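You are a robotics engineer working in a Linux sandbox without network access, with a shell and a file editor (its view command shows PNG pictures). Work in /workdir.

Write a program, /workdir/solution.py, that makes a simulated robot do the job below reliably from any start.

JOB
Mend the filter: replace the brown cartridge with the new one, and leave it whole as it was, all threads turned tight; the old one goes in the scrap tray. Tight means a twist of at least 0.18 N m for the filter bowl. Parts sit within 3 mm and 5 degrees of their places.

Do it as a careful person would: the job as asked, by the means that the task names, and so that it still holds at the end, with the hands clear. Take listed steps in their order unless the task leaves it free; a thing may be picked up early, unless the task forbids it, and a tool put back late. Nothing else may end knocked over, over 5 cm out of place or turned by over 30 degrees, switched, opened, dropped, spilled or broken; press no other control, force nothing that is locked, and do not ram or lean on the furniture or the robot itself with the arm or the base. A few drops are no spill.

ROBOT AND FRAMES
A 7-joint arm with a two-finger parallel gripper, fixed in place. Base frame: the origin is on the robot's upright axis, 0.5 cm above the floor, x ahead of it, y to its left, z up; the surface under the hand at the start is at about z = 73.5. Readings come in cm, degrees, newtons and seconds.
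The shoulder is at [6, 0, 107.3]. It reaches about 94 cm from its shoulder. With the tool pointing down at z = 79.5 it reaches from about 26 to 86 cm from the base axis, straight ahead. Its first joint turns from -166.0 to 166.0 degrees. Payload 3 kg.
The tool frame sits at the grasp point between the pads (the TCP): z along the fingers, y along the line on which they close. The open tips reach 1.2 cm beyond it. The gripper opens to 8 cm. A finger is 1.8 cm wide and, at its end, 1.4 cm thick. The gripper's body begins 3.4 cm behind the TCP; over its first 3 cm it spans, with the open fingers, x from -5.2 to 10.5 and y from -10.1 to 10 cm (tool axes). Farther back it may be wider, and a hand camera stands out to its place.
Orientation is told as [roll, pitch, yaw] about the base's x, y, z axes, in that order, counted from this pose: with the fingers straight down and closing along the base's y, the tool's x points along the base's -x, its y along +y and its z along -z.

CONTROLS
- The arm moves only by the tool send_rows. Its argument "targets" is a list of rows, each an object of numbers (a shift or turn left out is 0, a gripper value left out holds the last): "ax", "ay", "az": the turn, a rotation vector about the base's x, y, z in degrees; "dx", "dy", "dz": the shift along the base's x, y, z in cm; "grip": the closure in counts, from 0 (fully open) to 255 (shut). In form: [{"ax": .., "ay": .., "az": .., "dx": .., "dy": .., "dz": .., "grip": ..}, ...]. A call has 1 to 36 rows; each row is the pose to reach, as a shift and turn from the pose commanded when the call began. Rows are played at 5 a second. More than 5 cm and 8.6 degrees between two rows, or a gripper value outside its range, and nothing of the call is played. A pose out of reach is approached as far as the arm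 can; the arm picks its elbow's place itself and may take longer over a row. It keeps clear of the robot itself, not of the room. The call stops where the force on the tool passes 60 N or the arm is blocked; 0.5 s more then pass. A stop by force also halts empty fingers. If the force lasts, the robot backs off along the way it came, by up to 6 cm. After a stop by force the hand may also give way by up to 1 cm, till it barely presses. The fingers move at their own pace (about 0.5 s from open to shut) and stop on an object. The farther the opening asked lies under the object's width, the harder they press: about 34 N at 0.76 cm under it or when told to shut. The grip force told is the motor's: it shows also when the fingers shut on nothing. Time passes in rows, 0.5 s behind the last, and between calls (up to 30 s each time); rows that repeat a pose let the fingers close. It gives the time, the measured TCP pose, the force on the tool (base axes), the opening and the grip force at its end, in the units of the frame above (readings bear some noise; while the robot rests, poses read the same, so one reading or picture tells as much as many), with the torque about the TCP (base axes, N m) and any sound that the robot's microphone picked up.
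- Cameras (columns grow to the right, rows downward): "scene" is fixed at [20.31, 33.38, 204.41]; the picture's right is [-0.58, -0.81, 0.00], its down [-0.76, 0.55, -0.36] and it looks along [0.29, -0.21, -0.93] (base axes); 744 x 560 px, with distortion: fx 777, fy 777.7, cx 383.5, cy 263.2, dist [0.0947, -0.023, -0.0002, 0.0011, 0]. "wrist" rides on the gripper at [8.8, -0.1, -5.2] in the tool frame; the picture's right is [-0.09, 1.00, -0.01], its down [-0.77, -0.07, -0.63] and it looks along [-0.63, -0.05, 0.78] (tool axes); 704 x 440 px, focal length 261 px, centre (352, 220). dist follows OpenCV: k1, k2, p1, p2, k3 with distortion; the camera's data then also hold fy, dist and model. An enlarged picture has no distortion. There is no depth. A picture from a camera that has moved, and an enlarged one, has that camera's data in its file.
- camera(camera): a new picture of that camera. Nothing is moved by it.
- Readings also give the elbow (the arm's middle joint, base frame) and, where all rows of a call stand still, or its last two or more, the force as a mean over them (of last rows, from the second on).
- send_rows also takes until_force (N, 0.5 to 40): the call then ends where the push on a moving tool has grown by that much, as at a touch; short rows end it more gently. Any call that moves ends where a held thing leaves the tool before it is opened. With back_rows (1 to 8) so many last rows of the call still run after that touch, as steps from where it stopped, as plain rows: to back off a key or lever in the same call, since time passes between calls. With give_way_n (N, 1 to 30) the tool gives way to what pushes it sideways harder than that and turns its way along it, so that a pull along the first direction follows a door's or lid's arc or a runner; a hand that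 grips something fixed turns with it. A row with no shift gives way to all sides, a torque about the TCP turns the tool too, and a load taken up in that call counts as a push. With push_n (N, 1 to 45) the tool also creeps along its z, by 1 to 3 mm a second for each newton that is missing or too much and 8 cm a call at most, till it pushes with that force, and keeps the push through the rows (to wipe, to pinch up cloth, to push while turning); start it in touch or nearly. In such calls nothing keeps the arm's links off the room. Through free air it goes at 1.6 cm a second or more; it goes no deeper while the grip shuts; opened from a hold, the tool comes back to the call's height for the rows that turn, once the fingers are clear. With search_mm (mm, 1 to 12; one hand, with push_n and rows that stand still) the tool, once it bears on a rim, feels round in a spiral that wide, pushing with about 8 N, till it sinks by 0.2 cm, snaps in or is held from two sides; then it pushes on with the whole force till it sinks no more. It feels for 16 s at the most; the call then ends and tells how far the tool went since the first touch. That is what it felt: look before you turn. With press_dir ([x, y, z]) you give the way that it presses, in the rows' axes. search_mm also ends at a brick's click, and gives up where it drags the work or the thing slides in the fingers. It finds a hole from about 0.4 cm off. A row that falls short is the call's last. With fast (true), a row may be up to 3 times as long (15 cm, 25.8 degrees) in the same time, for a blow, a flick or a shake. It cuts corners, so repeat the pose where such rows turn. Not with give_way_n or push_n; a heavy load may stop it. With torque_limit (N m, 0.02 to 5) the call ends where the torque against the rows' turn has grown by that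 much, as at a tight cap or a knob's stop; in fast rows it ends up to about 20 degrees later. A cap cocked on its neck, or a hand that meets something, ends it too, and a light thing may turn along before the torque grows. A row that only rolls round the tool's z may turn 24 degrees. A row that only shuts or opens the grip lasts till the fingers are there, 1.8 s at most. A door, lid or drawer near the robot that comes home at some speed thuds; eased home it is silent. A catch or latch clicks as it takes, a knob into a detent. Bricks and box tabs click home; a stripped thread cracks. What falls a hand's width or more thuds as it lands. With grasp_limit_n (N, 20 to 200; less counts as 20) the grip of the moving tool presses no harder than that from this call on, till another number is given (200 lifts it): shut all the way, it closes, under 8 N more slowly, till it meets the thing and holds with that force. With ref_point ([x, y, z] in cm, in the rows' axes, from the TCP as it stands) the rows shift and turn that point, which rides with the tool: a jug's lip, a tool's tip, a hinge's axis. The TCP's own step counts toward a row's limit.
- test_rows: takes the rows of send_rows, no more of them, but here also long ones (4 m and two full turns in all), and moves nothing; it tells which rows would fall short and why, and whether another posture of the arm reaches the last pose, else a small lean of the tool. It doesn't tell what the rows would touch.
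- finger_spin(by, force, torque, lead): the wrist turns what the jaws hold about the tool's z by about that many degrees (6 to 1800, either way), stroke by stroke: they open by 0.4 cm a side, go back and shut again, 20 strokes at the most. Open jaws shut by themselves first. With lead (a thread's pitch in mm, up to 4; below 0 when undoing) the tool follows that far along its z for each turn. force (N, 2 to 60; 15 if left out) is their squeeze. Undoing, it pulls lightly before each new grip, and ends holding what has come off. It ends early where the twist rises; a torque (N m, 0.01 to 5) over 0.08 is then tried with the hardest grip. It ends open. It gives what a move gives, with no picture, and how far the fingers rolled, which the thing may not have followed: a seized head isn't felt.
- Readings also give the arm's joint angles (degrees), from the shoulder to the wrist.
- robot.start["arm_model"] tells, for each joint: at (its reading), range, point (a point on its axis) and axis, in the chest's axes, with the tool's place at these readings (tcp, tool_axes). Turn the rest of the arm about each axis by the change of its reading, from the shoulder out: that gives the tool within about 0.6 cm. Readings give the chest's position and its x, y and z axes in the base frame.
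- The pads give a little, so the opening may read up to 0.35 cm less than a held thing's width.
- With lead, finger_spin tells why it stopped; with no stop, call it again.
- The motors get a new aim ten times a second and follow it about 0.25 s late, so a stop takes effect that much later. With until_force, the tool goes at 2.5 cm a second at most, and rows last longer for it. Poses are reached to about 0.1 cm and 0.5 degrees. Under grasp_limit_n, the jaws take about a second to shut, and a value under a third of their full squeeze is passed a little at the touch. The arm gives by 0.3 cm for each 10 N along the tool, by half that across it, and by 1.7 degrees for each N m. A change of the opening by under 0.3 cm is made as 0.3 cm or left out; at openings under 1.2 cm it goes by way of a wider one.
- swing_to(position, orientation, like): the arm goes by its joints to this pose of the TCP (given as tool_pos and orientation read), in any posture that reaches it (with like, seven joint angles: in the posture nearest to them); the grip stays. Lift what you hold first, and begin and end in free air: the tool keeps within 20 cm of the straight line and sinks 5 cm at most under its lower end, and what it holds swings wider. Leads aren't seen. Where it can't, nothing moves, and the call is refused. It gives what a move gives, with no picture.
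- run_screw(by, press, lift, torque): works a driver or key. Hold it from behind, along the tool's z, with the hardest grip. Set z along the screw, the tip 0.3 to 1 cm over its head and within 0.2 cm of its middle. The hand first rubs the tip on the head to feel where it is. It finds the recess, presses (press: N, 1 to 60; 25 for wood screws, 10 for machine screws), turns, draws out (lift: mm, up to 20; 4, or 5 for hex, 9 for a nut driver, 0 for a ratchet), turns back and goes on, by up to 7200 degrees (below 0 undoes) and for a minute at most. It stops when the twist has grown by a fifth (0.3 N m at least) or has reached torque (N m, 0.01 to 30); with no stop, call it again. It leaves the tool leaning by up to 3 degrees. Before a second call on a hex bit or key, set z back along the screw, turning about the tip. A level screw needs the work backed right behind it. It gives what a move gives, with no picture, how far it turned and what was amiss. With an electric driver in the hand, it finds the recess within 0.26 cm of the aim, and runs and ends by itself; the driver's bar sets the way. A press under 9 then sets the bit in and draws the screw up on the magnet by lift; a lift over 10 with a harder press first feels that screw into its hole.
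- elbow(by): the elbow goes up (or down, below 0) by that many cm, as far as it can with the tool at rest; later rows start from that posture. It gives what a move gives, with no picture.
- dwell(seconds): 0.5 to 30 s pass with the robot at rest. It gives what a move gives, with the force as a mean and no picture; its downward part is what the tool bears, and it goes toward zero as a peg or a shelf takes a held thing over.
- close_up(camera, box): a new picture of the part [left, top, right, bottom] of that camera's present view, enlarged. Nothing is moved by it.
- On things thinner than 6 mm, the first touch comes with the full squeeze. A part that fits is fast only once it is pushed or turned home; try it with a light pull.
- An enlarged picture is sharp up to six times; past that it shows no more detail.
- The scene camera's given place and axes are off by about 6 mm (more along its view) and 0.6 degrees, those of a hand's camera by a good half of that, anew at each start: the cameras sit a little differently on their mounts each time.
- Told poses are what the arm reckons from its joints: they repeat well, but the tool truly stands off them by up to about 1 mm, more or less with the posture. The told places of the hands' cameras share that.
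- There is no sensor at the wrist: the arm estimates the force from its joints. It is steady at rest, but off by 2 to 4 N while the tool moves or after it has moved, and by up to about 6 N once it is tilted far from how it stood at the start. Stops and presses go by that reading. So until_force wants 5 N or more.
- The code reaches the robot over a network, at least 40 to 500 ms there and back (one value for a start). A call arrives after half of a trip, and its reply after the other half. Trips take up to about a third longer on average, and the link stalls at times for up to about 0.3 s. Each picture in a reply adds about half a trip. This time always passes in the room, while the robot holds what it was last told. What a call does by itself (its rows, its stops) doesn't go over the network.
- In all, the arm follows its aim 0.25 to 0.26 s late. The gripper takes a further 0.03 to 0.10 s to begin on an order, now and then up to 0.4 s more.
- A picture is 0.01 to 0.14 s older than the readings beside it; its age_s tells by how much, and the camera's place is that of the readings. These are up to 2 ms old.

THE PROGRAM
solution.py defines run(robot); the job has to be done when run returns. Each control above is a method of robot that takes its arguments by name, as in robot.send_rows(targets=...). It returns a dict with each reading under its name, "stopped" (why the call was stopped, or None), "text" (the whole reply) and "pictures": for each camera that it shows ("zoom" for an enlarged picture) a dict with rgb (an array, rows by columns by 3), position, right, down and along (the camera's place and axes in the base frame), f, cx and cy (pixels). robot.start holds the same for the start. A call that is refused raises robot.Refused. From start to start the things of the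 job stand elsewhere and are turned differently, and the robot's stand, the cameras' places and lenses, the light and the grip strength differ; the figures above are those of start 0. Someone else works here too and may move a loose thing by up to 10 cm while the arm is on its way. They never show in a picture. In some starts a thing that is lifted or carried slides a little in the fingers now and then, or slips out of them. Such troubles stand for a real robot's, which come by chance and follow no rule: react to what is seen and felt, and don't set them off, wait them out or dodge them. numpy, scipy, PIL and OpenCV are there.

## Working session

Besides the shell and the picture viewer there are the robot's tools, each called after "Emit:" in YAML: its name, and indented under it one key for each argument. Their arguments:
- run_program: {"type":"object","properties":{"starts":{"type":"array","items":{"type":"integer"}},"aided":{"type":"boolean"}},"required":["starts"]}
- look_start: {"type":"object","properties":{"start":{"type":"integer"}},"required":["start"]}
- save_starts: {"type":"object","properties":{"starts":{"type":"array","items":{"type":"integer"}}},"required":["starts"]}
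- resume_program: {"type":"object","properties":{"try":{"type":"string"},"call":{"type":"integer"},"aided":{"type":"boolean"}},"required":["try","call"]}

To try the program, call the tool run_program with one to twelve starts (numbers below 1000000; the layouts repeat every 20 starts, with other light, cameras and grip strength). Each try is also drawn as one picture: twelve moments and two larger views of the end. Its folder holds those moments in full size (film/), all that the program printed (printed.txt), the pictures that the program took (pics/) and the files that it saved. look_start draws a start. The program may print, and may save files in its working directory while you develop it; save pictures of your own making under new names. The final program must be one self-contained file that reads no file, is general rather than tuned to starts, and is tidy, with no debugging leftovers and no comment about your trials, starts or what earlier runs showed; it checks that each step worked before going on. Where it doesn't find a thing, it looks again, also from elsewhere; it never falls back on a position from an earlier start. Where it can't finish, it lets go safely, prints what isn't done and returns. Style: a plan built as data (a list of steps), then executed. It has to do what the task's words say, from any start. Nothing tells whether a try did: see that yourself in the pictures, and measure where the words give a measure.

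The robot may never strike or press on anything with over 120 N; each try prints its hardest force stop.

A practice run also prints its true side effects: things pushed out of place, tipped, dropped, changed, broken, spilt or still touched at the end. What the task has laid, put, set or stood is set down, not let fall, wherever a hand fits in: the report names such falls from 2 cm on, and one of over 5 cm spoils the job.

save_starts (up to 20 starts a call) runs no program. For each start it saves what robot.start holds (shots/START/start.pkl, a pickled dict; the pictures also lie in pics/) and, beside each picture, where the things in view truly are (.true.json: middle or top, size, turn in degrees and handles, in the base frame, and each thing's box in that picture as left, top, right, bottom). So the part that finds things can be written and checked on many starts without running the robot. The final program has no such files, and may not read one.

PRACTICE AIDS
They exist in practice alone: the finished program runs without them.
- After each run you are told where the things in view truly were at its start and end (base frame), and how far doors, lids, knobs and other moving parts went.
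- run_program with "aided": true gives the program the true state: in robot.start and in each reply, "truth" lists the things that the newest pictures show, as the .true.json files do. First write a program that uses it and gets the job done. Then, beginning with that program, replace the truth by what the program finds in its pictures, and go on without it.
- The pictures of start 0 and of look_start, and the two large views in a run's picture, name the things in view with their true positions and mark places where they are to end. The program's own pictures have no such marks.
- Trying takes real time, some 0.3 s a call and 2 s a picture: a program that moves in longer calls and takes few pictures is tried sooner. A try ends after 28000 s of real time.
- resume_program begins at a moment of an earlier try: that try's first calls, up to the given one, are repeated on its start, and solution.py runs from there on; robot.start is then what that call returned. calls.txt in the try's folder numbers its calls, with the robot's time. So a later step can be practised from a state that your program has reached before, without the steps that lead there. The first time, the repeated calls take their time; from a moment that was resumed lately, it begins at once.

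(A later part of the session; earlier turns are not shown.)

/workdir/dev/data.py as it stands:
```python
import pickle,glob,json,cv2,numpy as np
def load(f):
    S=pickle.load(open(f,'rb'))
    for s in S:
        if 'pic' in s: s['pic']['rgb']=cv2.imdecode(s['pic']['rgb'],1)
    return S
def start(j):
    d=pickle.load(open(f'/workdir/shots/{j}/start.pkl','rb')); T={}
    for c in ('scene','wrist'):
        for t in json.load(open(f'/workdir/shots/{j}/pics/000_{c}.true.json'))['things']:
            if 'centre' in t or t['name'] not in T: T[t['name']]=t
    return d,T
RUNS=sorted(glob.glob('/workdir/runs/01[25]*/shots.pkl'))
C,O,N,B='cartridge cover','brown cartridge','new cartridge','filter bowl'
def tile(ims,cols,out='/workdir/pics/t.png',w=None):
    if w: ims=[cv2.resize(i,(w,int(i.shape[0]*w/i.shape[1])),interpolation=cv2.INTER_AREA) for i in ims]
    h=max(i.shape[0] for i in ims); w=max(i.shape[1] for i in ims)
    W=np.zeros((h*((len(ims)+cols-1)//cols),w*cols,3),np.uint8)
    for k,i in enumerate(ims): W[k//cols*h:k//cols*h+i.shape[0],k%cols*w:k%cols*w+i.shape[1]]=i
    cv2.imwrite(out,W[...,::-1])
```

View /workdir/pics/t.png

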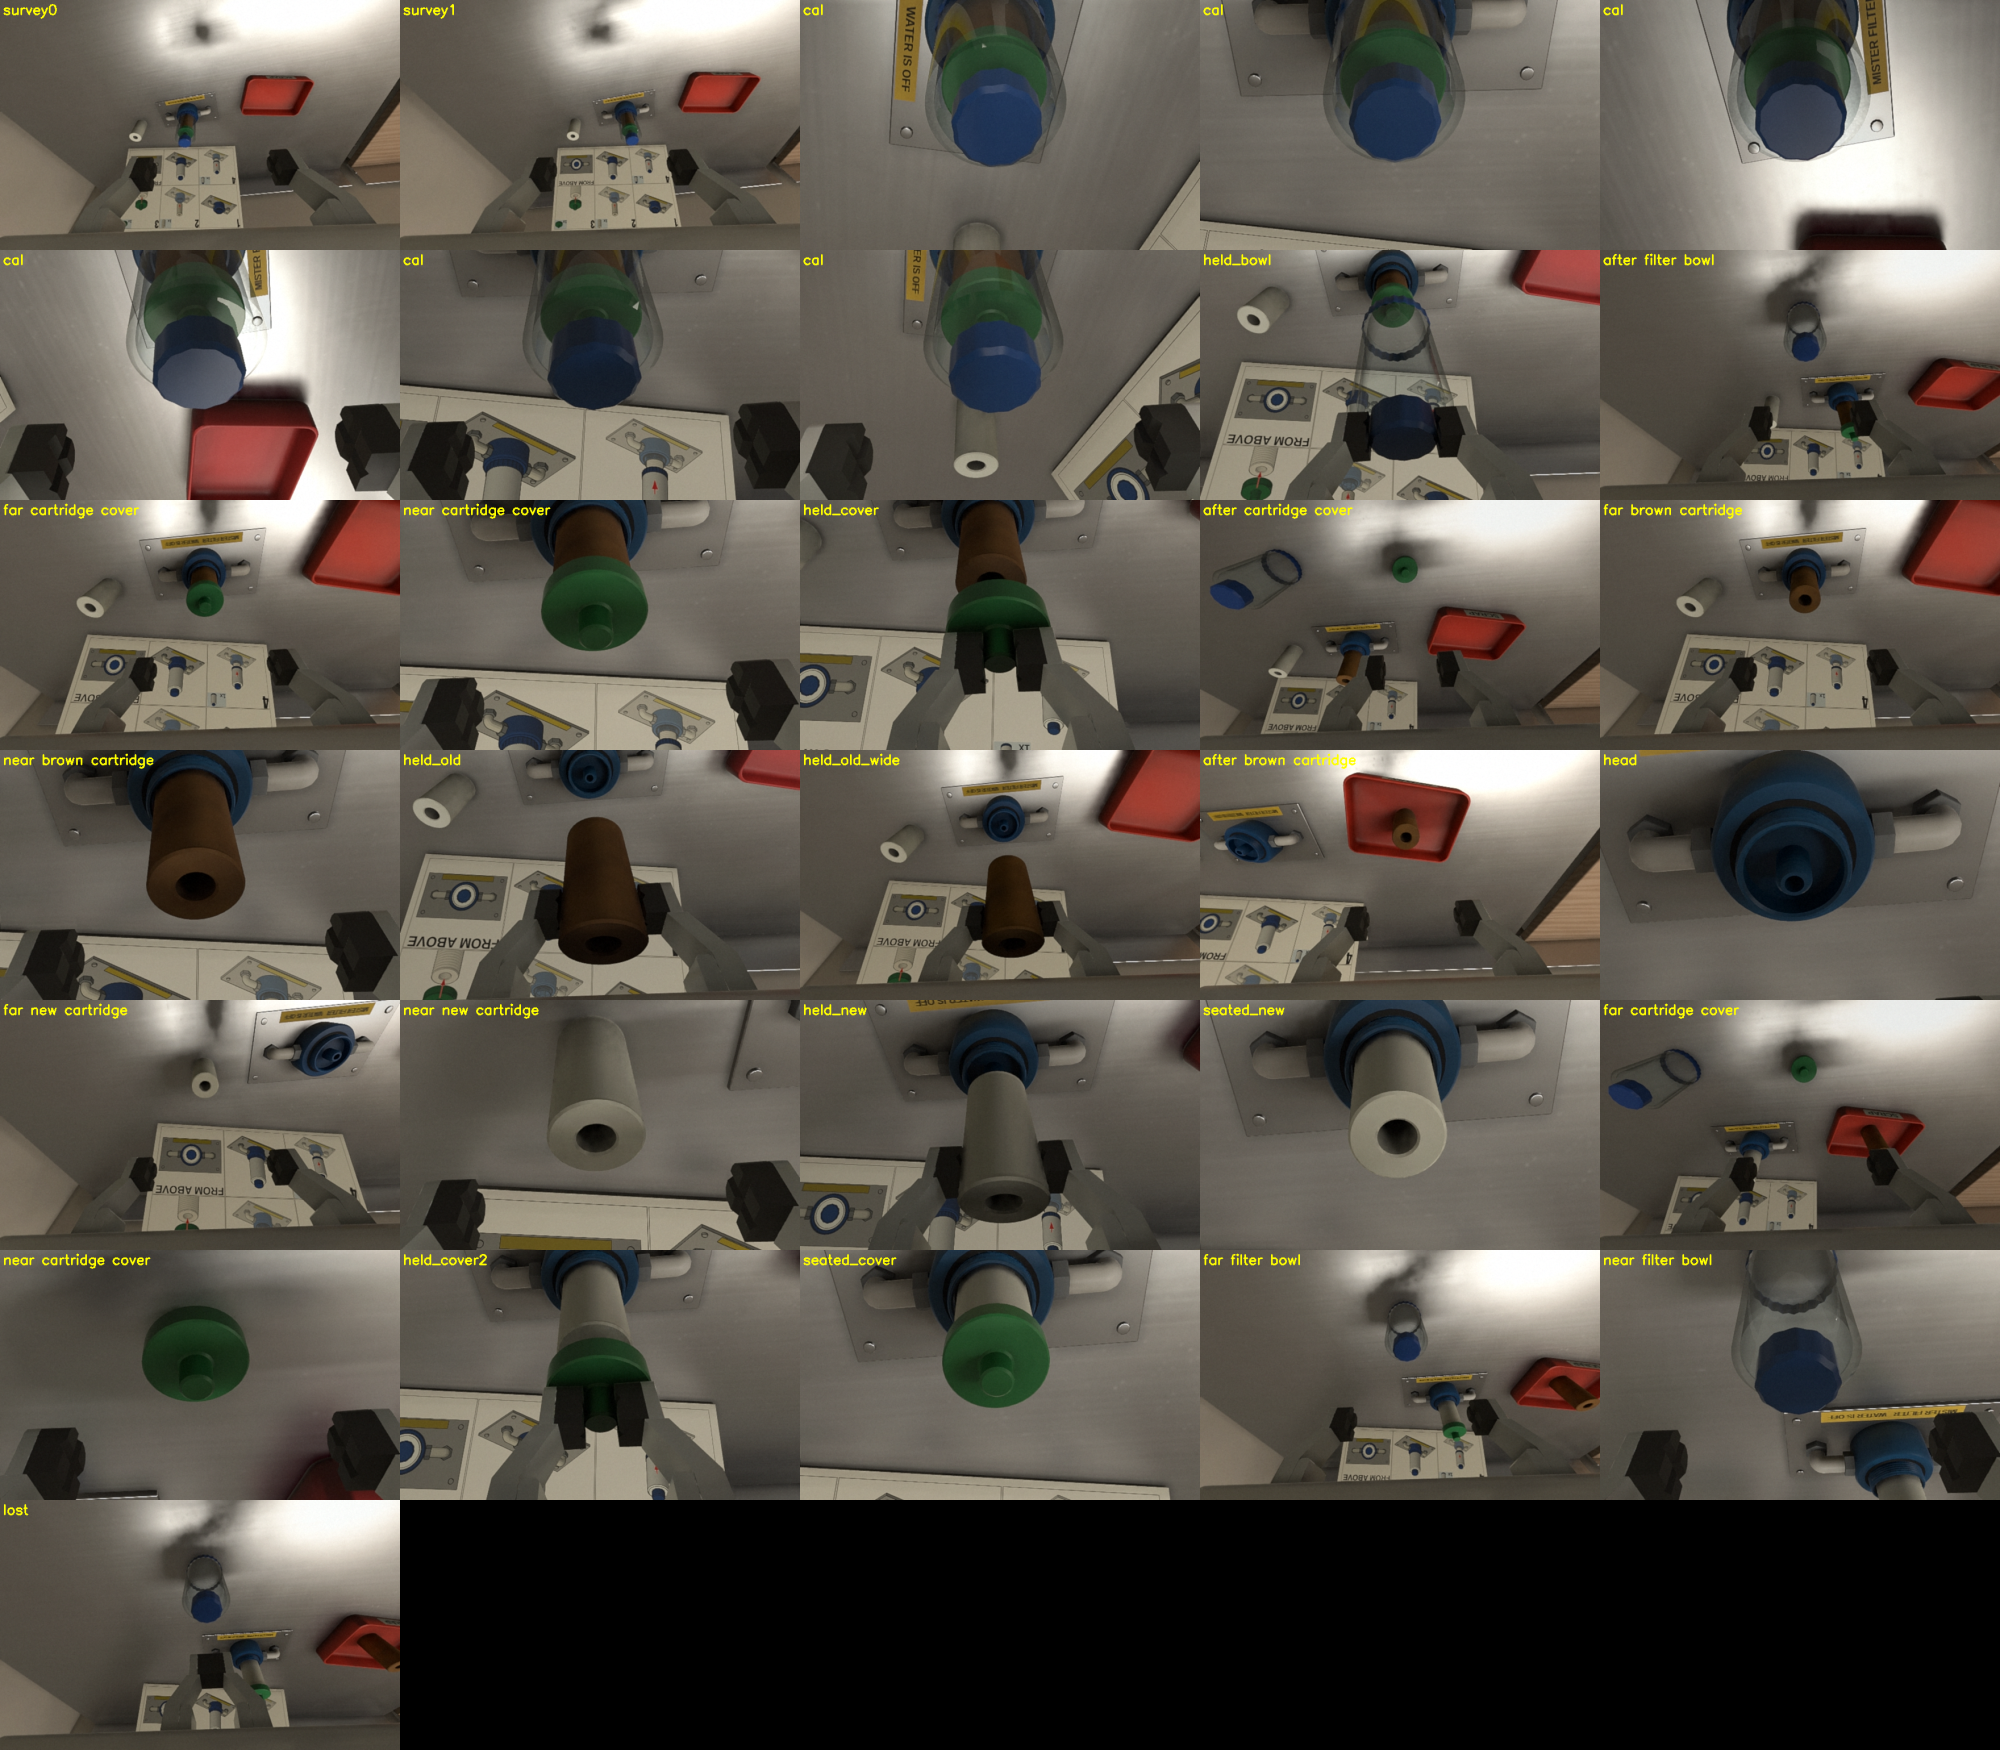

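View /workdir/start0/pics/000_scene.png

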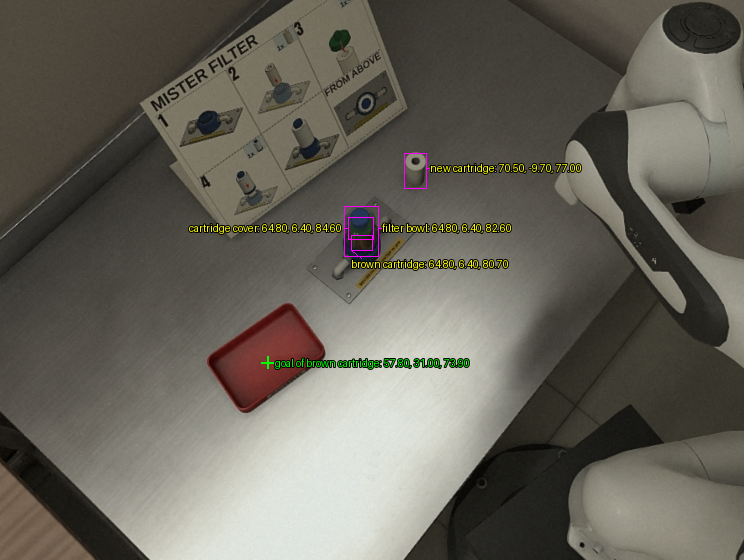

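```bash
cd /workdir/dev && python3 -c "
from data import *
S=[s for s in load('/workdir/runs/015_start12/shots.pkl') if 'pic' in s]
print({k:v for k,v in S[0]['pic'].items() if k!='rgb'}); print({k:v for k,v in S[1]['pic'].items() if k!='rgb'}); print(S[-1]['T'])
d,T=start(0); print(d['arm_model'])
import glob
fs=sorted(glob.glob('/workdir/runs/015_start5/film/*')); print(fs)
a=S[-1]['pic']['rgb']
S2=[s for s in load('/workdir/runs/015_start5/shots.pkl') if 'pic' in s]
ims=[a]+[s['pic']['rgb'] for s in S2 if s['tag'] in('held_old_wide','near filter bowl','held_bowl2','near cartridge cover','end','far new cartridge')]
ims+=[cv2.imread(f)[...,::-1] for f in fs[3:4]]
tile(ims,3,w=660)
"
```

```text
{'position': array([ 32.24,  37.39, 113.13]), 'right': array([-0.7105,  0.703 , -0.0298]), 'down': array([0.5725, 0.6022, 0.5564]), 'along': array([ 0.4092,  0.3783, -0.8303]), 'f': 228.3, 'cx': 352.0, 'cy': 220.0, 'age_s': 0.022}
{'position': array([ 50.04, -19.88, 138.92]), 'right': array([0.9916, 0.1293, 0.    ]), 'down': array([ 0.0723, -0.5543, -0.8291]), 'along': array([-0.1072,  0.8222, -0.559 ]), 'f': 682.7, 'cx': 370.0, 'cy': 280.5, 'fy': 683.2, 'dist': array([ 0.1   , -0.0263,  0.0003, -0.002 ,  0.    ]), 'model': 'radial', 'age_s': 0.064}
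{'new cartridge': {'name': 'new cartridge', 'centre': [54.6, 54.3, 81.4], 'size': [4.0, 4.0, 7.7], 'yaw': 3.0, 'tilt': 0, 'foot_top_z': [77.5, 85.2]}, 'cartridge cover': {'name': 'cartridge cover', 'centre': [30.2, 35.4, 74.8], 'size': [4.7, 4.7, 2.6], 'yaw': 133.0, 'tilt': 138, 'foot_top_z': [71.8, 77.8]}, 'filter bowl': {'name': 'filter bowl', 'centre': [48.6, 35.5, 79.3], 'size': [5.9, 5.9, 11.9], 'yaw': -147.0, 'tilt': 0, 'foot_top_z': [73.4, 85.3]}, 'brown cartridge': {'name': 'brown cartridge', 'centre': [36.3, 71.3, 77.6], 'size': [4.0, 4.0, 7.7], 'yaw': -42.0, 'tilt': 0, 'foot_top_z': [73.8, 81.5]}, 'scrap tray': {'name': 'scrap tray', 'centre': [36.3, 71.2, 75.1], 'size': [17.2, 12.9, 3.5], 'yaw': -48.0, 'tilt': 0, 'foot_top_z': [73.4, 76.9]}, 'leaflet': {'name': 'leaflet', 'centre': [65.9, 77.9, 86.0], 'size': [40.0, 18.3, 25.2], 'yaw': -48.0, 'tilt': 0, 'foot_top_z': [73.4, 98.6]}}
{'at': [-25.01, -30.44, -1.57, 138.55, -0.71, 71.91, -25.82], 'range': [[-164.0, 164.0], [-99.0, 99.0], [-164.0, 164.0], [6.0, 174.0], [-164.0, 164.0], [-33.0, 179.0], [-209.0, 119.0]], 'point': [[6.0, 0.0, 0.0], [6.0, 0.0, 0.0], [-8.51, 6.77, 27.24], [-2.16, 3.56, 31.42], [32.86, -13.74, 27.32], [32.86, -13.74, 27.32], [40.77, -17.59, 16.62]], 'axis': [[0.0, 0.0, 1.0], [0.4228, 0.9062, 0.0], [-0.4591, 0.2142, 0.8622], [0.4441, 0.8959, 0.0139], [0.8535, -0.4182, -0.3109], [0.4407, 0.8977, 0.0021], [0.0005, 0.0021, -1.0]], 'slides': [False, False, False, False, False, False, False], 'tcp': [40.77, -17.57, 6.62], 'tool_axes': [[-1.0, 0.0057, -0.0005], [0.0057, 1.0, 0.0021], [0.0005, 0.0021, -1.0]]}
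['/workdir/runs/015_start5/film/00_0s.png', '/workdir/runs/015_start5/film/01_16s.png', '/workdir/runs/015_start5/film/02_41s.png', '/workdir/runs/015_start5/film/03_63s.png', '/workdir/runs/015_start5/film/04_84s.png', '/workdir/runs/015_start5/film/05_103s.png', '/workdir/runs/015_start5/film/06_130s.png', '/workdir/runs/015_start5/film/07_154s.png', '/workdir/runs/015_start5/film/08_185s.png', '/workdir/runs/015_start5/film/09_221s.png', '/workdir/runs/015_start5/film/10_275s.png', '/workdir/runs/015_start5/film/11_309s.png']
```

View /workdir/pics/t.png

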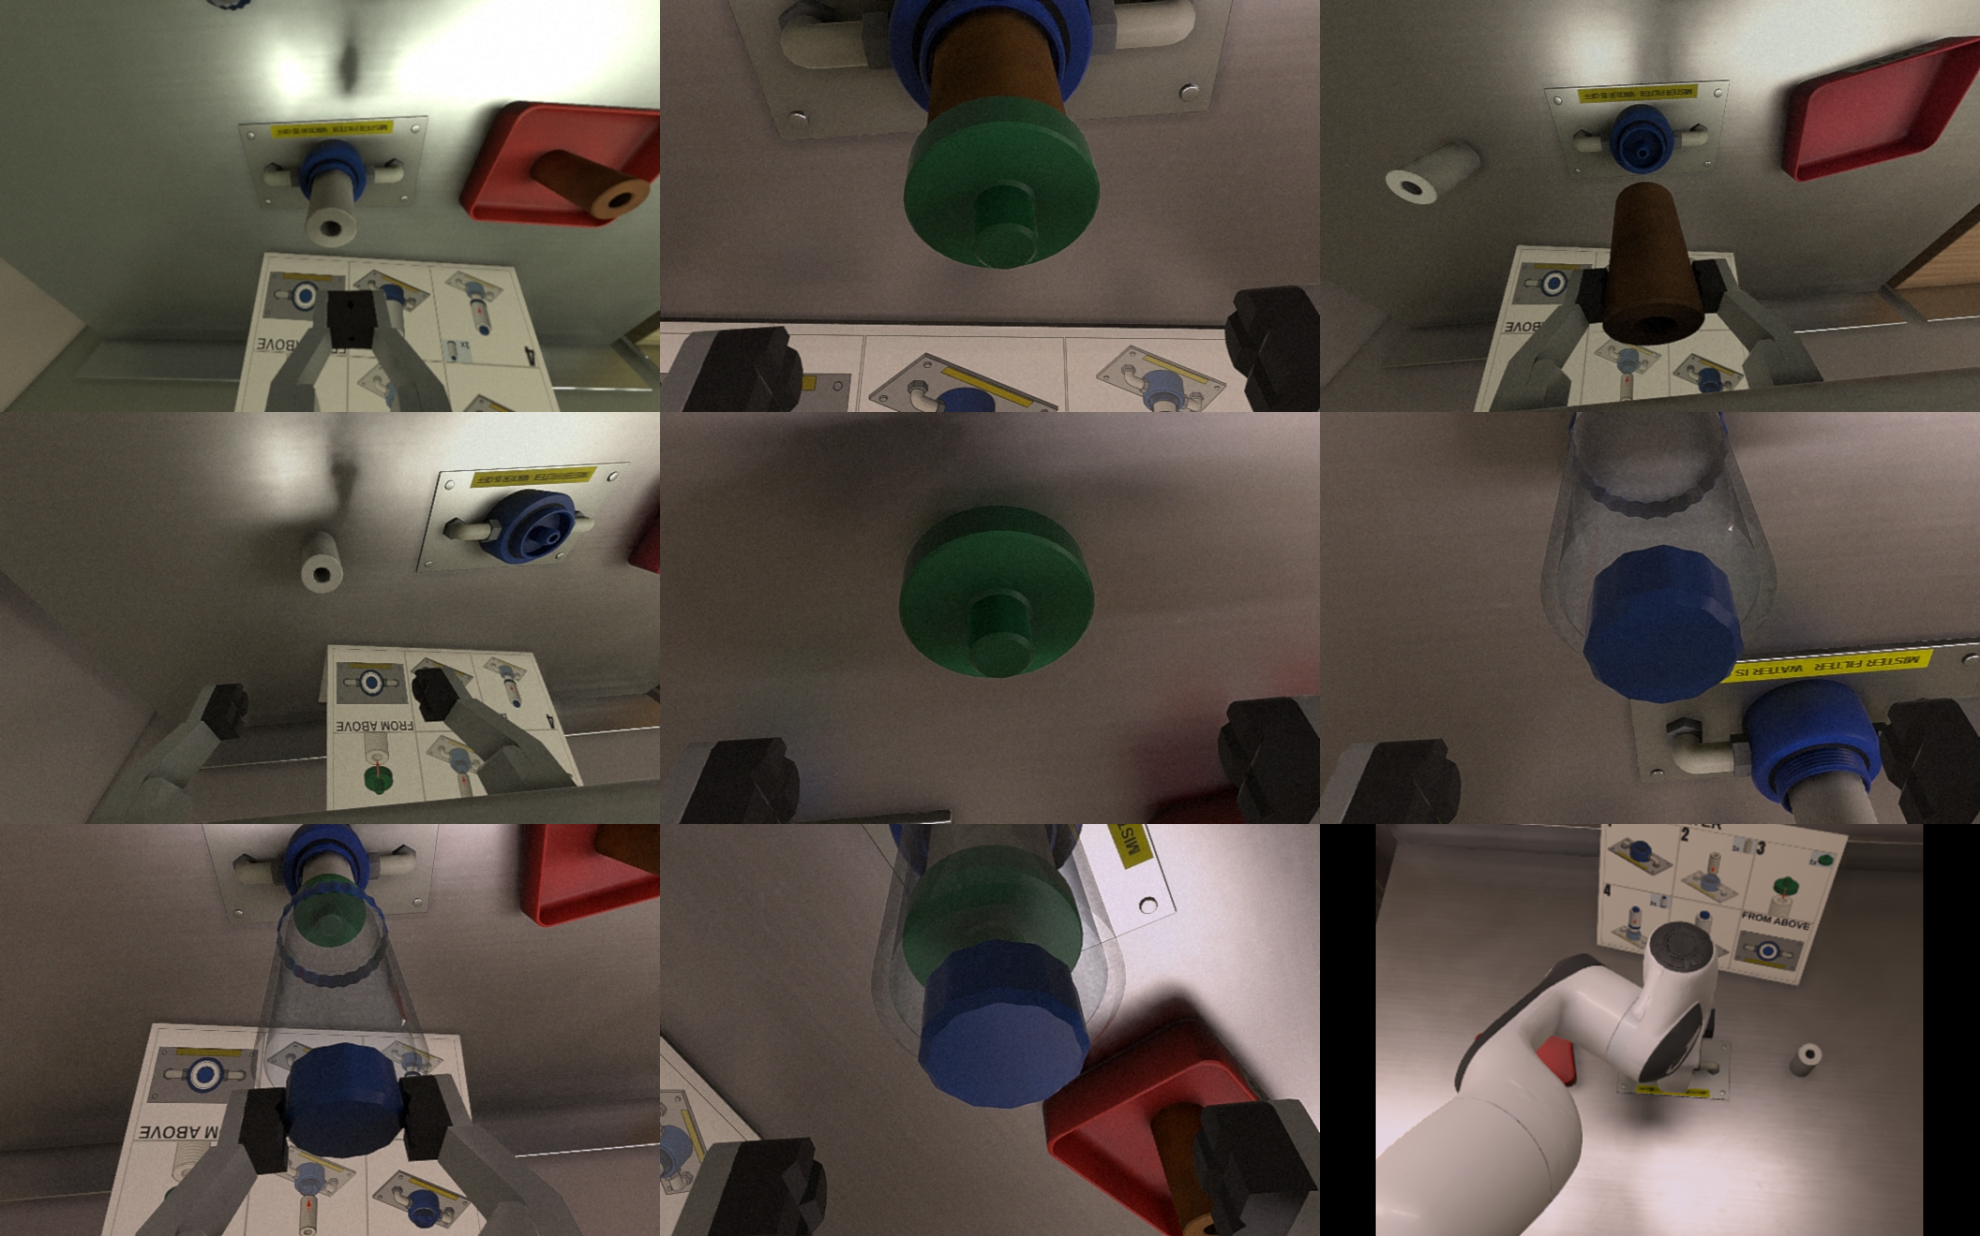

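```bash
cd /workdir/dev && cat > p1.py <<'EOF'
"""Replace the cartridge of the mister filter.

Lengths are in cm, angles in degrees, and places are in the base frame.  The parts are
modelled as stacks of cylinders, whose outlines are matched with the edges in the pictures.
The job itself is the list PLAN at the end of the file.
"""
from collections import namedtuple
from functools import lru_cache

import cv2
import numpy as np
from scipy.optimize import least_squares
from scipy.spatial.transform import Rotation

UP = np.array([0., 0., 1.])
FINGERS_DOWN = np.diag([-1., 1., -1.])

# ---------------------------------------------------------------- shapes

Band = namedtuple('Band', 'radius low high colour weight solid', defaults=(1., True))
Pose = namedtuple('Pose', 'foot axis')

BOWL, COVER, OLD, NEW = 'filter bowl', 'cartridge cover', 'brown cartridge', 'new cartridge'
HEAD = 'filter head'

# Proportions only: their common scale is measured on the filter.
SHAPES = {
    BOWL: (Band(2.65, 0., .5, 'blue', .5, False), Band(2.55, .5, 8.9, 'any', .15, False),
           Band(1.55, 9.3, 10.8, 'blue', 1.5)),
    COVER: (Band(2.1, 0., 1.05, 'green'), Band(.6, 1.05, 2.3, 'green', .4)),
    OLD: (Band(1.8, 0., 7., 'brown'), Band(.75, 0., 7., 'dark', .4, False)),
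    NEW: (Band(1.8, 0., 7., 'white'), Band(.75, 0., 7., 'dark', 1., False)),
    HEAD: (Band(3.5, .3, 3.7, 'blue', .5), Band(2.4, 3.7, 4.8, 'blue', .2)),
}
SEAT_HEIGHT = {HEAD: 0., OLD: 3.7, NEW: 3.7, COVER: 9.95, BOWL: 3.76}


def sized(shape, scale, lift=0.):
    return tuple(b._replace(radius=b.radius * scale, low=(b.low + lift) * scale,
                            high=(b.high + lift) * scale) for b in shape)


def assembly(parts, scale):
    return sum((sized(SHAPES[part], scale, SEAT_HEIGHT[part]) for part in parts), ())


def unit(v):
    return v / np.maximum(np.linalg.norm(v, axis=-1, keepdims=True), 1e-9)


def level(v):
    return np.asarray(v) * [1., 1., 0.]


def gap(a, b):
    """Distance as seen from above."""
    return np.linalg.norm(level(np.subtract(a, b)), axis=-1)


def heading(angle):
    a = np.radians(angle)
    return np.stack([np.cos(a), np.sin(a), 0 * a], -1)


def bearing(v):
    return np.degrees(np.arctan2(v[1], v[0]))


def angle_between(a, b):
    return np.degrees(np.arccos(np.clip(np.dot(a, b), -1, 1)))


def turn(vector):
    return Rotation.from_rotvec(vector, degrees=True).as_matrix()


def turn_between(start, end):
    return Rotation.from_matrix(end @ start.T).as_rotvec(degrees=True)


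def grid(centre, reach, step):
    """Level points that cover a disc."""
    ticks = np.arange(-(reach // step), reach // step + 1) * step
    points = np.stack(np.meshgrid(ticks, ticks, [0.]), -1).reshape(-1, 3)
    return centre + points[gap(points, 0) <= reach]


# ---------------------------------------------------------------- pictures

def ramp(x, low, high):
    return np.clip((x - low) / (high - low), 0, 1)


def sample(image, pixels):
    """Bilinear samples at an (n, m, 2) array of pixels; zero outside the image."""
    pixels = pixels.astype(np.float32)
    return np.concatenate([cv2.remap(image, pixels[k:k + 30000], None, cv2.INTER_LINEAR)
                           for k in range(0, len(pixels), 30000)])


class View:
    """A picture with its camera, its colours and its edges."""

    def __init__(self, picture, cast=None):
        self.rgb = np.asarray(picture['rgb'])
        self.eye = np.array(picture['position'], float)
        self.axes = np.array([picture['right'], picture['down'], picture['along']], float)
        self.focal = np.array([picture['f'], picture.get('fy', picture['f'])])
        self.centre = np.array([picture['cx'], picture['cy']]) - .5
        self.dist = np.array(picture.get('dist', np.zeros(5)), float)
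        self.free = np.zeros(self.rgb.shape[:2], np.float32)
        self.free[3:-3, 3:-3] = 1
        log = np.log(cv2.GaussianBlur(self.rgb.astype(np.float32), (0, 0), 1.) + 4)
        self.light = log.mean(2)
        tint = log - self.light[..., None]
        self.cast = np.median(tint[::4, ::4], axis=(0, 1)) if cast is None else cast
        self.tint = tint - self.cast
        root = np.exp(log / 2)
        self.gx, self.gy = cv2.Sobel(root, -1, 1, 0) / 8, cv2.Sobel(root, -1, 0, 1) / 8
        xx, yy, xy = (self.gx ** 2).sum(2), (self.gy ** 2).sum(2), (self.gx * self.gy).sum(2)
        self.grain = 6 * np.median(xx + yy) + .002
        self.edges = np.dstack([xx - yy, 2 * xy]) / (xx + yy + self.grain)[..., None]
        self.cache = {}

    def project(self, points):
        local = (points - self.eye) @ self.axes.T
        xy = local[..., :2] / np.maximum(local[..., 2:], .1)
        if self.dist.any():
            r2 = np.minimum((xy ** 2).sum(-1, keepdims=True), .8)
            xy = xy * (1 + self.dist[0] * r2 + self.dist[1] * r2 ** 2)
        return xy * self.focal + self.centre

    def rays(self, pixels):
        xy = ((pixels - self.centre) / self.focal).reshape(-1, 1, 2)
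        xy = cv2.undistortPoints(xy, np.eye(3), self.dist)[:, 0]
        return unit(np.c_[xy, np.ones(len(xy))] @ self.axes)

    def colour(self, name):
        """How much each pixel has this colour, from 0 to 1."""
        red, blue = self.tint[..., 0] - self.tint[..., 1], self.tint[..., 2] - self.tint[..., 1]
        if name == 'blue':
            return ramp(blue - red, .12, .3) * ramp(blue, 0., .12)
        if name == 'green':
            return ramp(-red, .1, .25) * ramp(-blue, .03, .14)
        if name == 'brown':
            return ramp(red, .05, .15) * ramp(-red, -.75, -.6) * ramp(-blue, .06, .18)
        if name == 'red':
            return ramp(red, .4, .6) * ramp(red + blue, .2, .4)
        if name == 'white':
            return ramp(-np.hypot(red, blue), -.45, -.28)
        if name == 'dark':
            around = cv2.morphologyEx(self.light, cv2.MORPH_CLOSE, np.ones((61, 61), np.uint8))
            return ramp(around - self.light, .25, .55)
        return np.ones_like(red)

    def beside(self, name):
        """Where an edge may belong to something of this colour."""
        if name not in self.cache:
            self.cache[name] = self.free * cv2.dilate(cv2.blur(self.colour(name), (3, 3)),
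                                                      np.ones((5, 5), np.uint8))
        return self.cache[name]

    def edges_of(self, name, blur):
        if (name, blur) not in self.cache:
            edges = self.edges * self.beside(name)[..., None]
            self.cache[name, blur] = cv2.GaussianBlur(edges, (0, 0), blur) if blur else edges
        return self.cache[name, blur]


@lru_cache(maxsize=64)
def template(shape, count):
    """Rows of band, radius, height, angle and flank (-1, 1, or 0 on a rim) along the outline."""
    rows = []
    for k, b in enumerate(shape):
        angles = (np.arange(count) + .5) * 2 * np.pi / count
        steps = int(np.clip(count * (b.high - b.low) / (6 * b.radius), 1, count))
        rows += [(k, b.radius, z, a, 0) for z in (b.low, b.high) for a in angles]
        rows += [(k, b.radius, b.low + (b.high - b.low) * (i + .5) / steps, 0, flank)
                 for i in range(steps) for flank in (-1, 1)]
    return np.array(rows).T


def outline(shape, feet, axes, view, count, occlude=True):
    """Pixels, unit normals, weights and bands of the outline, for many poses at once."""
    band, radius, z, angle, flank = template(shape, count)
    feet = np.atleast_2d(feet)
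    axes = np.broadcast_to(axes, feet.shape)
    rise = ((view.eye - feet) * axes).sum(1, keepdims=True)
    across = view.eye - feet - rise * axes
    away = np.linalg.norm(across, axis=1, keepdims=True) + 1e-9
    frames = np.stack([across / away, np.cross(axes, across / away), axes], 1)
    angle = angle + flank * np.arccos(np.minimum(radius / away, 1))
    x, y = radius * np.cos(angle), radius * np.sin(angle)
    points = feet[:, None] + np.stack([x, y, z + 0 * x], -1) @ frames
    tangents = np.stack([-y * (flank == 0), x * (flank == 0), flank + 0 * x], -1) @ frames
    pixels = view.project(points)
    normals = unit(view.project(points + .01 * tangents) - pixels)[..., ::-1] * [1, -1]
    if not occlude:
        return pixels
    weights = np.array([b.weight for b in shape])[band.astype(int)] * np.ones_like(x)
    a, half = (away - x) ** 2 + y ** 2, x * away - radius ** 2
    for b in shape:
        if b.solid:
            root = np.sqrt(np.maximum(half ** 2 - a * (radius ** 2 - (b.radius - .02) ** 2), 0))
            ends = (b.low + .02 - z) / (rise - z + 1e-9), (b.high - .02 - z) / (rise - z + 1e-9)
            enter = np.maximum((-half - root) / a, np.maximum(np.minimum(*ends), 0))
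            weights *= enter >= np.minimum((-half + root) / a, np.maximum(*ends))
    return pixels, normals, weights, band


def match(shape, feet, axes, views, slack=0., count=24):
    """The share of the outline that lies along edges of the right colour, for each pose."""
    feet = np.atleast_2d(feet)
    axes = np.broadcast_to(axes, feet.shape)
    found, seen, whole = np.zeros((3, len(feet)))
    for view in views:
        blur = round(slack * view.focal[0] / np.linalg.norm(feet.mean(0) - view.eye))
        for k in range(0, len(feet), 2000):
            batch = slice(k, k + 2000)
            pixels, normals, weights, band = outline(shape, feet[batch], axes[batch], view, count)
            nx, ny = normals[..., 0], normals[..., 1]
            wanted = np.stack([nx * nx - ny * ny, 2 * nx * ny], -1) * weights[..., None]
            for i, b in enumerate(shape):
                edges = sample(view.edges_of(b.colour, blur), pixels[:, band == i])
                found[batch] += (edges * wanted[:, band == i]).sum((1, 2))
            seen[batch] += (sample(view.free, pixels) * weights).sum(1)
            whole[batch] += weights.sum(1)
    return found / np.maximum(seen, .7 * whole / len(views))


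def snap(shape, pose, view, reach):
    """Pairs outline points with the nearest strong edge within `reach` cm of them."""
    pixels, normals, weights, band = outline(shape, *pose, view, 36)
    pixels, normals, weights = pixels[0], normals[0], weights[0]
    span = max(2., reach * view.focal[0] / np.linalg.norm(pose.foot - view.eye))
    steps = np.linspace(-span, span, 2 * int(3 * span) + 1)
    probes = pixels[:, None] + steps[:, None] * normals[:, None]
    gx, gy = sample(view.gx, probes), sample(view.gy, probes)
    nx, ny = normals[:, 0, None, None], normals[:, 1, None, None]
    strength = np.sqrt(np.maximum(((gx * nx + gy * ny) ** 2 - (gx * ny - gy * nx) ** 2).sum(2), 0))
    for i, b in enumerate(shape):
        strength[band == i] *= sample(view.beside(b.colour), probes[band == i]) > .4
    peaks = np.zeros_like(strength)
    inner = strength[:, 1:-1]
    peaks[:, 1:-1] = inner * (inner >= strength[:, :-2]) * (inner >= strength[:, 2:])
    trust = peaks ** 2 / (peaks ** 2 + view.grain)
    best = (trust * peaks ** .25 * np.exp(-(steps / span) ** 2)).argmax(1)
    rows = np.arange(len(best))
    return probes[rows, best], normals * np.sqrt(weights * trust[rows, best])[:, None]


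def refine(model, spread, reaches=(.4, .2, .1)):
    """Fits the numbers x of model(x) -> (shape, pose, views); `spread` is how far each may stray."""
    spread = np.array(spread, float)
    x = np.zeros(len(spread))
    for reach in reaches:
        shape, pose, views = model(x)
        pairs = [snap(shape, pose, view, reach) for view in views]

        def misses(y):
            shape, pose, views = model(y)
            off = [((outline(shape, *pose, view, 36, False)[0] - edge) * normal).sum(1)
                   for view, (edge, normal) in zip(views, pairs)]
            off = np.concatenate(off)
            return np.r_[np.sign(off) * np.sqrt(np.log1p((off / (5 * reach)) ** 2)), y / spread]

        x = least_squares(misses, x, x_scale=spread, max_nfev=6).x
    return x
EOF
cat > vt.py <<'EOF'
from data import *
from p1 import *
import time
def tool(s): return Rotation.from_euler('xyz',s['o'],degrees=True).as_matrix()@FINGERS_DOWN
def shrink(p,f):
    k=f/p['f']
    if k>0.95: return p
    q=dict(p); H,W=p['rgb'].shape[:2]; w=int(round(W*k/8))*8; k=w/W
    q['rgb']=cv2.GaussianBlur(cv2.resize(p['rgb'],(w,int(round(H*k))),interpolation=cv2.INTER_LINEAR),(0,0),.5); q['f']=p['f']*k; q['cx']=p['cx']*k; q['cy']=p['cy']*k
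    return q
def draw(v,shape,pose,k=3,crop=True,im=None):
    px,n,w,b=outline(shape,*pose,v,36); px=px[0][w[0]>0]
    if im is None: im=cv2.resize(v.rgb,None,fx=k,fy=k,interpolation=cv2.INTER_CUBIC)
    for p in px: cv2.circle(im,tuple(np.clip((p+.5)*k-.5,-1e4,1e4).round().astype(int).tolist()),1,(255,255,0),-1)
    if crop:
        lo=np.maximum(px.min(0)*k-25,0).astype(int); hi=(px.max(0)*k+25).astype(int); im=im[lo[1]:hi[1],lo[0]:hi[0]]
        if min(im.shape[:2])<2: return np.zeros((50,50,3),np.uint8)
        m=max(im.shape[:2]); o=np.zeros((m,m,3),np.uint8); o[:im.shape[0],:im.shape[1]]=im; im=o
    return im
def tpose(t): return Pose(np.array([*t['centre'][:2],t['foot_top_z'][0]]),UP)
EOF
cat > t1.py <<'EOF'
from vt import *
ims=[]
for f in RUNS[:3]:
    S=[s for s in load(f) if 'pic' in s]; v0=View(S[0]['pic']); T=S[0]['T']; sc=T[B]['size'][2]/10.8; tz=T[B]['foot_top_z'][1]-14.55*sc
    done=set()
    for s in S:
        k={'cal':'F','near '+C:COVER,'near '+O:OLD,'near '+N:NEW,'far '+B:BOWL,'head':HEAD}.get(s['tag'])
        if not k or k in done: continue
        done.add(k)
        v=View(shrink(s['pic'],S[0]['pic']['f']),v0.cast)
        if k in('F',HEAD): sh=assembly([HEAD,OLD,COVER,BOWL] if k=='F' else [HEAD],sc); p=Pose(np.array([*T[B]['centre'][:2],tz]),UP)
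        else: sh=sized(SHAPES[k],sc); p=tpose(s['T'][k])
        t=time.time(); g=grid(p.foot,1.2,.2); m=match(sh,g,UP,[v],.1); p=Pose(g[m.argmax()],UP); t1=time.time()
        x=refine(lambda x:(sh,Pose(p.foot+x,UP),[v]),[1,1,1]); p=Pose(p.foot+x,UP)
        print(k,m.max().round(2),x.round(2),match(sh,*p,[v]).round(2),round(t1-t,2),round(time.time()-t1,2))
        ims.append(draw(v,sh,p,4))
tile(ims,6,w=330)
EOF
python3 t1.py
```

```text
F 0.54 [ 0.11 -0.13 -0.32] [0.63] 0.02 0.03
cartridge cover 0.45 [ 0.3   0.11 -0.45] [0.76] 0.0 0.02
brown cartridge 0.49 [ 0.3   0.1  -0.45] [0.8] 0.01 0.02
filter head 0.42 [0.03 0.07 0.03] [0.44] 0.0 0.01
new cartridge 0.52 [ 0.36  0.16 -0.37] [0.83] 0.01 0.02
filter bowl 0.56 [ 0.2   0.03 -0.53] [0.6] 0.01 0.02
F 0.6 [ 0.11  0.   -0.02] [0.71] 0.01 0.02
cartridge cover 0.56 [ 0.07 -0.   -0.12] [0.81] 0.0 0.01
brown cartridge 0.72 [-0.    0.01 -0.07] [0.81] 0.01 0.02
F 0.54 [ 0.07 -0.03 -0.39] [0.64] 0.01 0.02
cartridge cover 0.48 [ 0.26  0.2  -0.3 ] [0.75] 0.0 0.01
brown cartridge 0.54 [ 0.24  0.27 -0.31] [0.78] 0.0 0.02
filter head 0.38 [ 0.1   0.12 -0.18] [0.41] 0.0 0.01
new cartridge 0.66 [ 0.24  0.11 -0.28] [0.85] 0.0 0.02
```

View /workdir/pics/t.png

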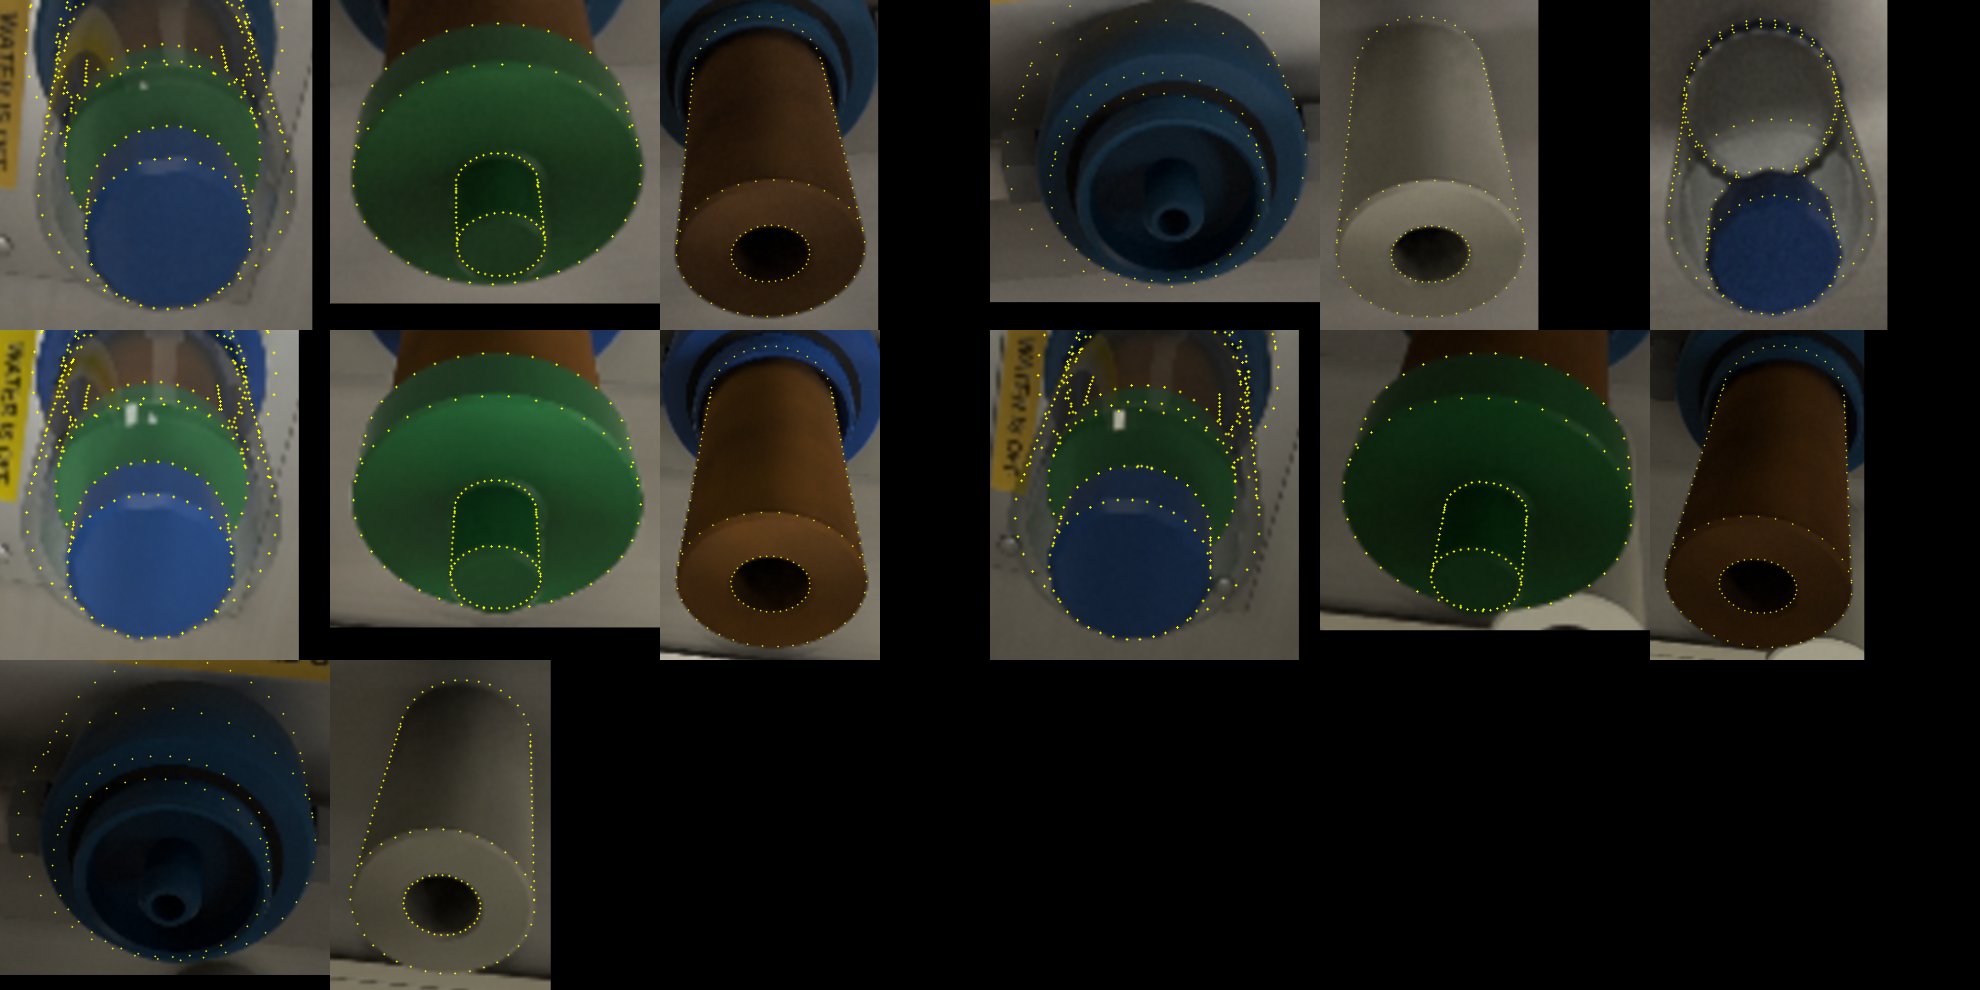

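```bash
cd /workdir/dev && sed -i "s/HEAD: (Band(3.5, .3, 3.7, 'blue', .5), Band(2.4, 3.7, 4.8, 'blue', .2))/HEAD: (Band(3., .3, 3.5, 'blue', .5), Band(2.2, 3.7, 4.8, 'blue', .2))/" p1.py && cat > t2.py <<'EOF'
from vt import *
import copy,p1
from multiprocessing import Pool
def one(f):
    S=[s for s in load(f) if 'pic' in s]; v0=View(S[0]['pic']); T=S[0]['T']; sc=T[B]['size'][2]/10.8; tz=T[N]['foot_top_z'][0]
    items=[]
    for s in S:
        if s['cam']!='wrist': continue
        t=s['tag']; k='F' if t in('cal','survey0','survey1') else HEAD if t in('head','mid','held_old_wide') else t.split(' ',1)[1] if t.startswith(('near','far','after')) else None
        if not k or (k in s['T'] and (s['T'][k]['tilt'] or gap(s['T'][k]['centre'],s['p'])>1)): continue
        v=View(s['pic'],v0.cast); v.e0,v.a0=v.eye,v.axes; v.tool=tool(s)
        items.append((k,v,Pose(np.array([*T[B]['centre'][:2],tz]),UP) if k in('F',HEAD) else tpose(s['T'][k])))
    keys=[(k,i,j) for k in(BOWL,COVER,OLD,HEAD) for i in range(len(SHAPES[k])) for j in range(3) if (k,i,j) not in((OLD,1,1),(OLD,1,2),(OLD,0,1),(OLD,0,2),(COVER,0,1))]
    def model(x):
        sh={k:[list(b) for b in v] for k,v in SHAPES.items()}
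        for (k,i,j),d in zip(keys,x[8:]):
            sh[k][i][j]+=d
            if k==OLD: sh[NEW][i][j]+=d
        sh={k:tuple(Band(*b) for b in v) for k,v in sh.items()}
        H=dict(SEAT_HEIGHT); H[COVER]+=x[6]; H[BOWL]+=x[7]
        out=[]
        for k,v,p in items:
            v.eye=v.e0+v.tool@x[:3]; v.axes=turn(x[3:6])@v.a0
            out.append((sum((sized(sh[q],sc,H[q]) for q in(HEAD,OLD,COVER,BOWL)),()) if k=='F' else sized(sh[k],sc),p,v))
        return out
    sp=np.r_[[.4]*3,[.4]*3,[.1]*(2+len(keys))]; x=0*sp
    for reach in(.6,.3,.15,.1,.07):
        pairs=[snap(*m,reach) for m in model(x)]; n=6 if reach>.2 else len(x)
        def res(y):
            y=np.r_[y,x[n:]]
            off=np.concatenate([((outline(sh,*p,v,36,False)[0]-e)*nn).sum(1)/v.focal[0]*250 for (sh,p,v),(e,nn) in zip(model(y),pairs)])
            return np.r_[np.sign(off)*np.sqrt(np.log1p((off/(5*reach))**2)),y/sp]
        x[:n]=least_squares(res,x[:n],x_scale=sp[:n],max_nfev=6).x
    return x,keys,sc
def tmpl(shape,count):
    rows=[]
    for k,b in enumerate(shape):
        angles=(np.arange(count)+.5)*2*np.pi/count; steps=6
        rows+=[(k,b.radius,z,a,0) for z in(b.low,b.high) for a in angles]
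        rows+=[(k,b.radius,b.low+(b.high-b.low)*(i+.5)/steps,0,fl) for i in range(steps) for fl in(-1,1)]
    return np.array(rows).T
p1.template=lru_cache(64)(tmpl)
R=[one(f) for f in RUNS]
X=np.array([r[0] for r in R]); np.set_printoptions(precision=2,suppress=True,linewidth=150)
pickle.dump({f:r[0][:6] for f,r in zip(RUNS,R)},open('cams.pkl','wb'))
print('cam mean',X[:,:6].mean(0),'std',X[:,:6].std(0),'max',abs(X[:,:6]).max(0)); print('seat',np.median(X[:,6:8],0),X[:,6:8].std(0))
for (k,i,j),c in zip(R[0][1],X[:,8:].T): print(k,i,j,round(SHAPES[k][i][j]+np.median(c),3),c.std().round(3))
EOF
time OMP_NUM_THREADS=1 python3 t2.py
```

```text
cam mean [-0.04  0.07 -0.14 -0.05  0.01 -0.03] std [0.28 0.2  0.31 0.21 0.17 0.24] max [0.6  0.44 0.72 0.42 0.35 0.61]
seat [0.06 0.03] [0.07 0.05]
filter bowl 0 0 2.668 0.041
filter bowl 0 1 0.117 0.114
filter bowl 0 2 0.254 0.192
filter bowl 1 0 2.574 0.031
filter bowl 1 1 0.399 0.108
filter bowl 1 2 8.896 0.064
filter bowl 2 0 1.559 0.018
filter bowl 2 1 9.292 0.063
filter bowl 2 2 10.702 0.061
cartridge cover 0 0 2.09 0.014
cartridge cover 0 2 1.013 0.049
cartridge cover 1 0 0.631 0.017
cartridge cover 1 1 1.16 0.07
cartridge cover 1 2 2.318 0.034
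brown cartridge 0 0 1.798 0.017
brown cartridge 1 0 0.713 0.019
filter head 0 0 3.143 0.058
filter head 0 1 0.29 0.105
filter head 0 2 3.502 0.159
filter head 1 0 2.23 0.054
filter head 1 1 3.828 0.149
filter head 1 2 4.837 0.134
real	1m0.528s
user	0m59.933s
sys	0m0.560s
```

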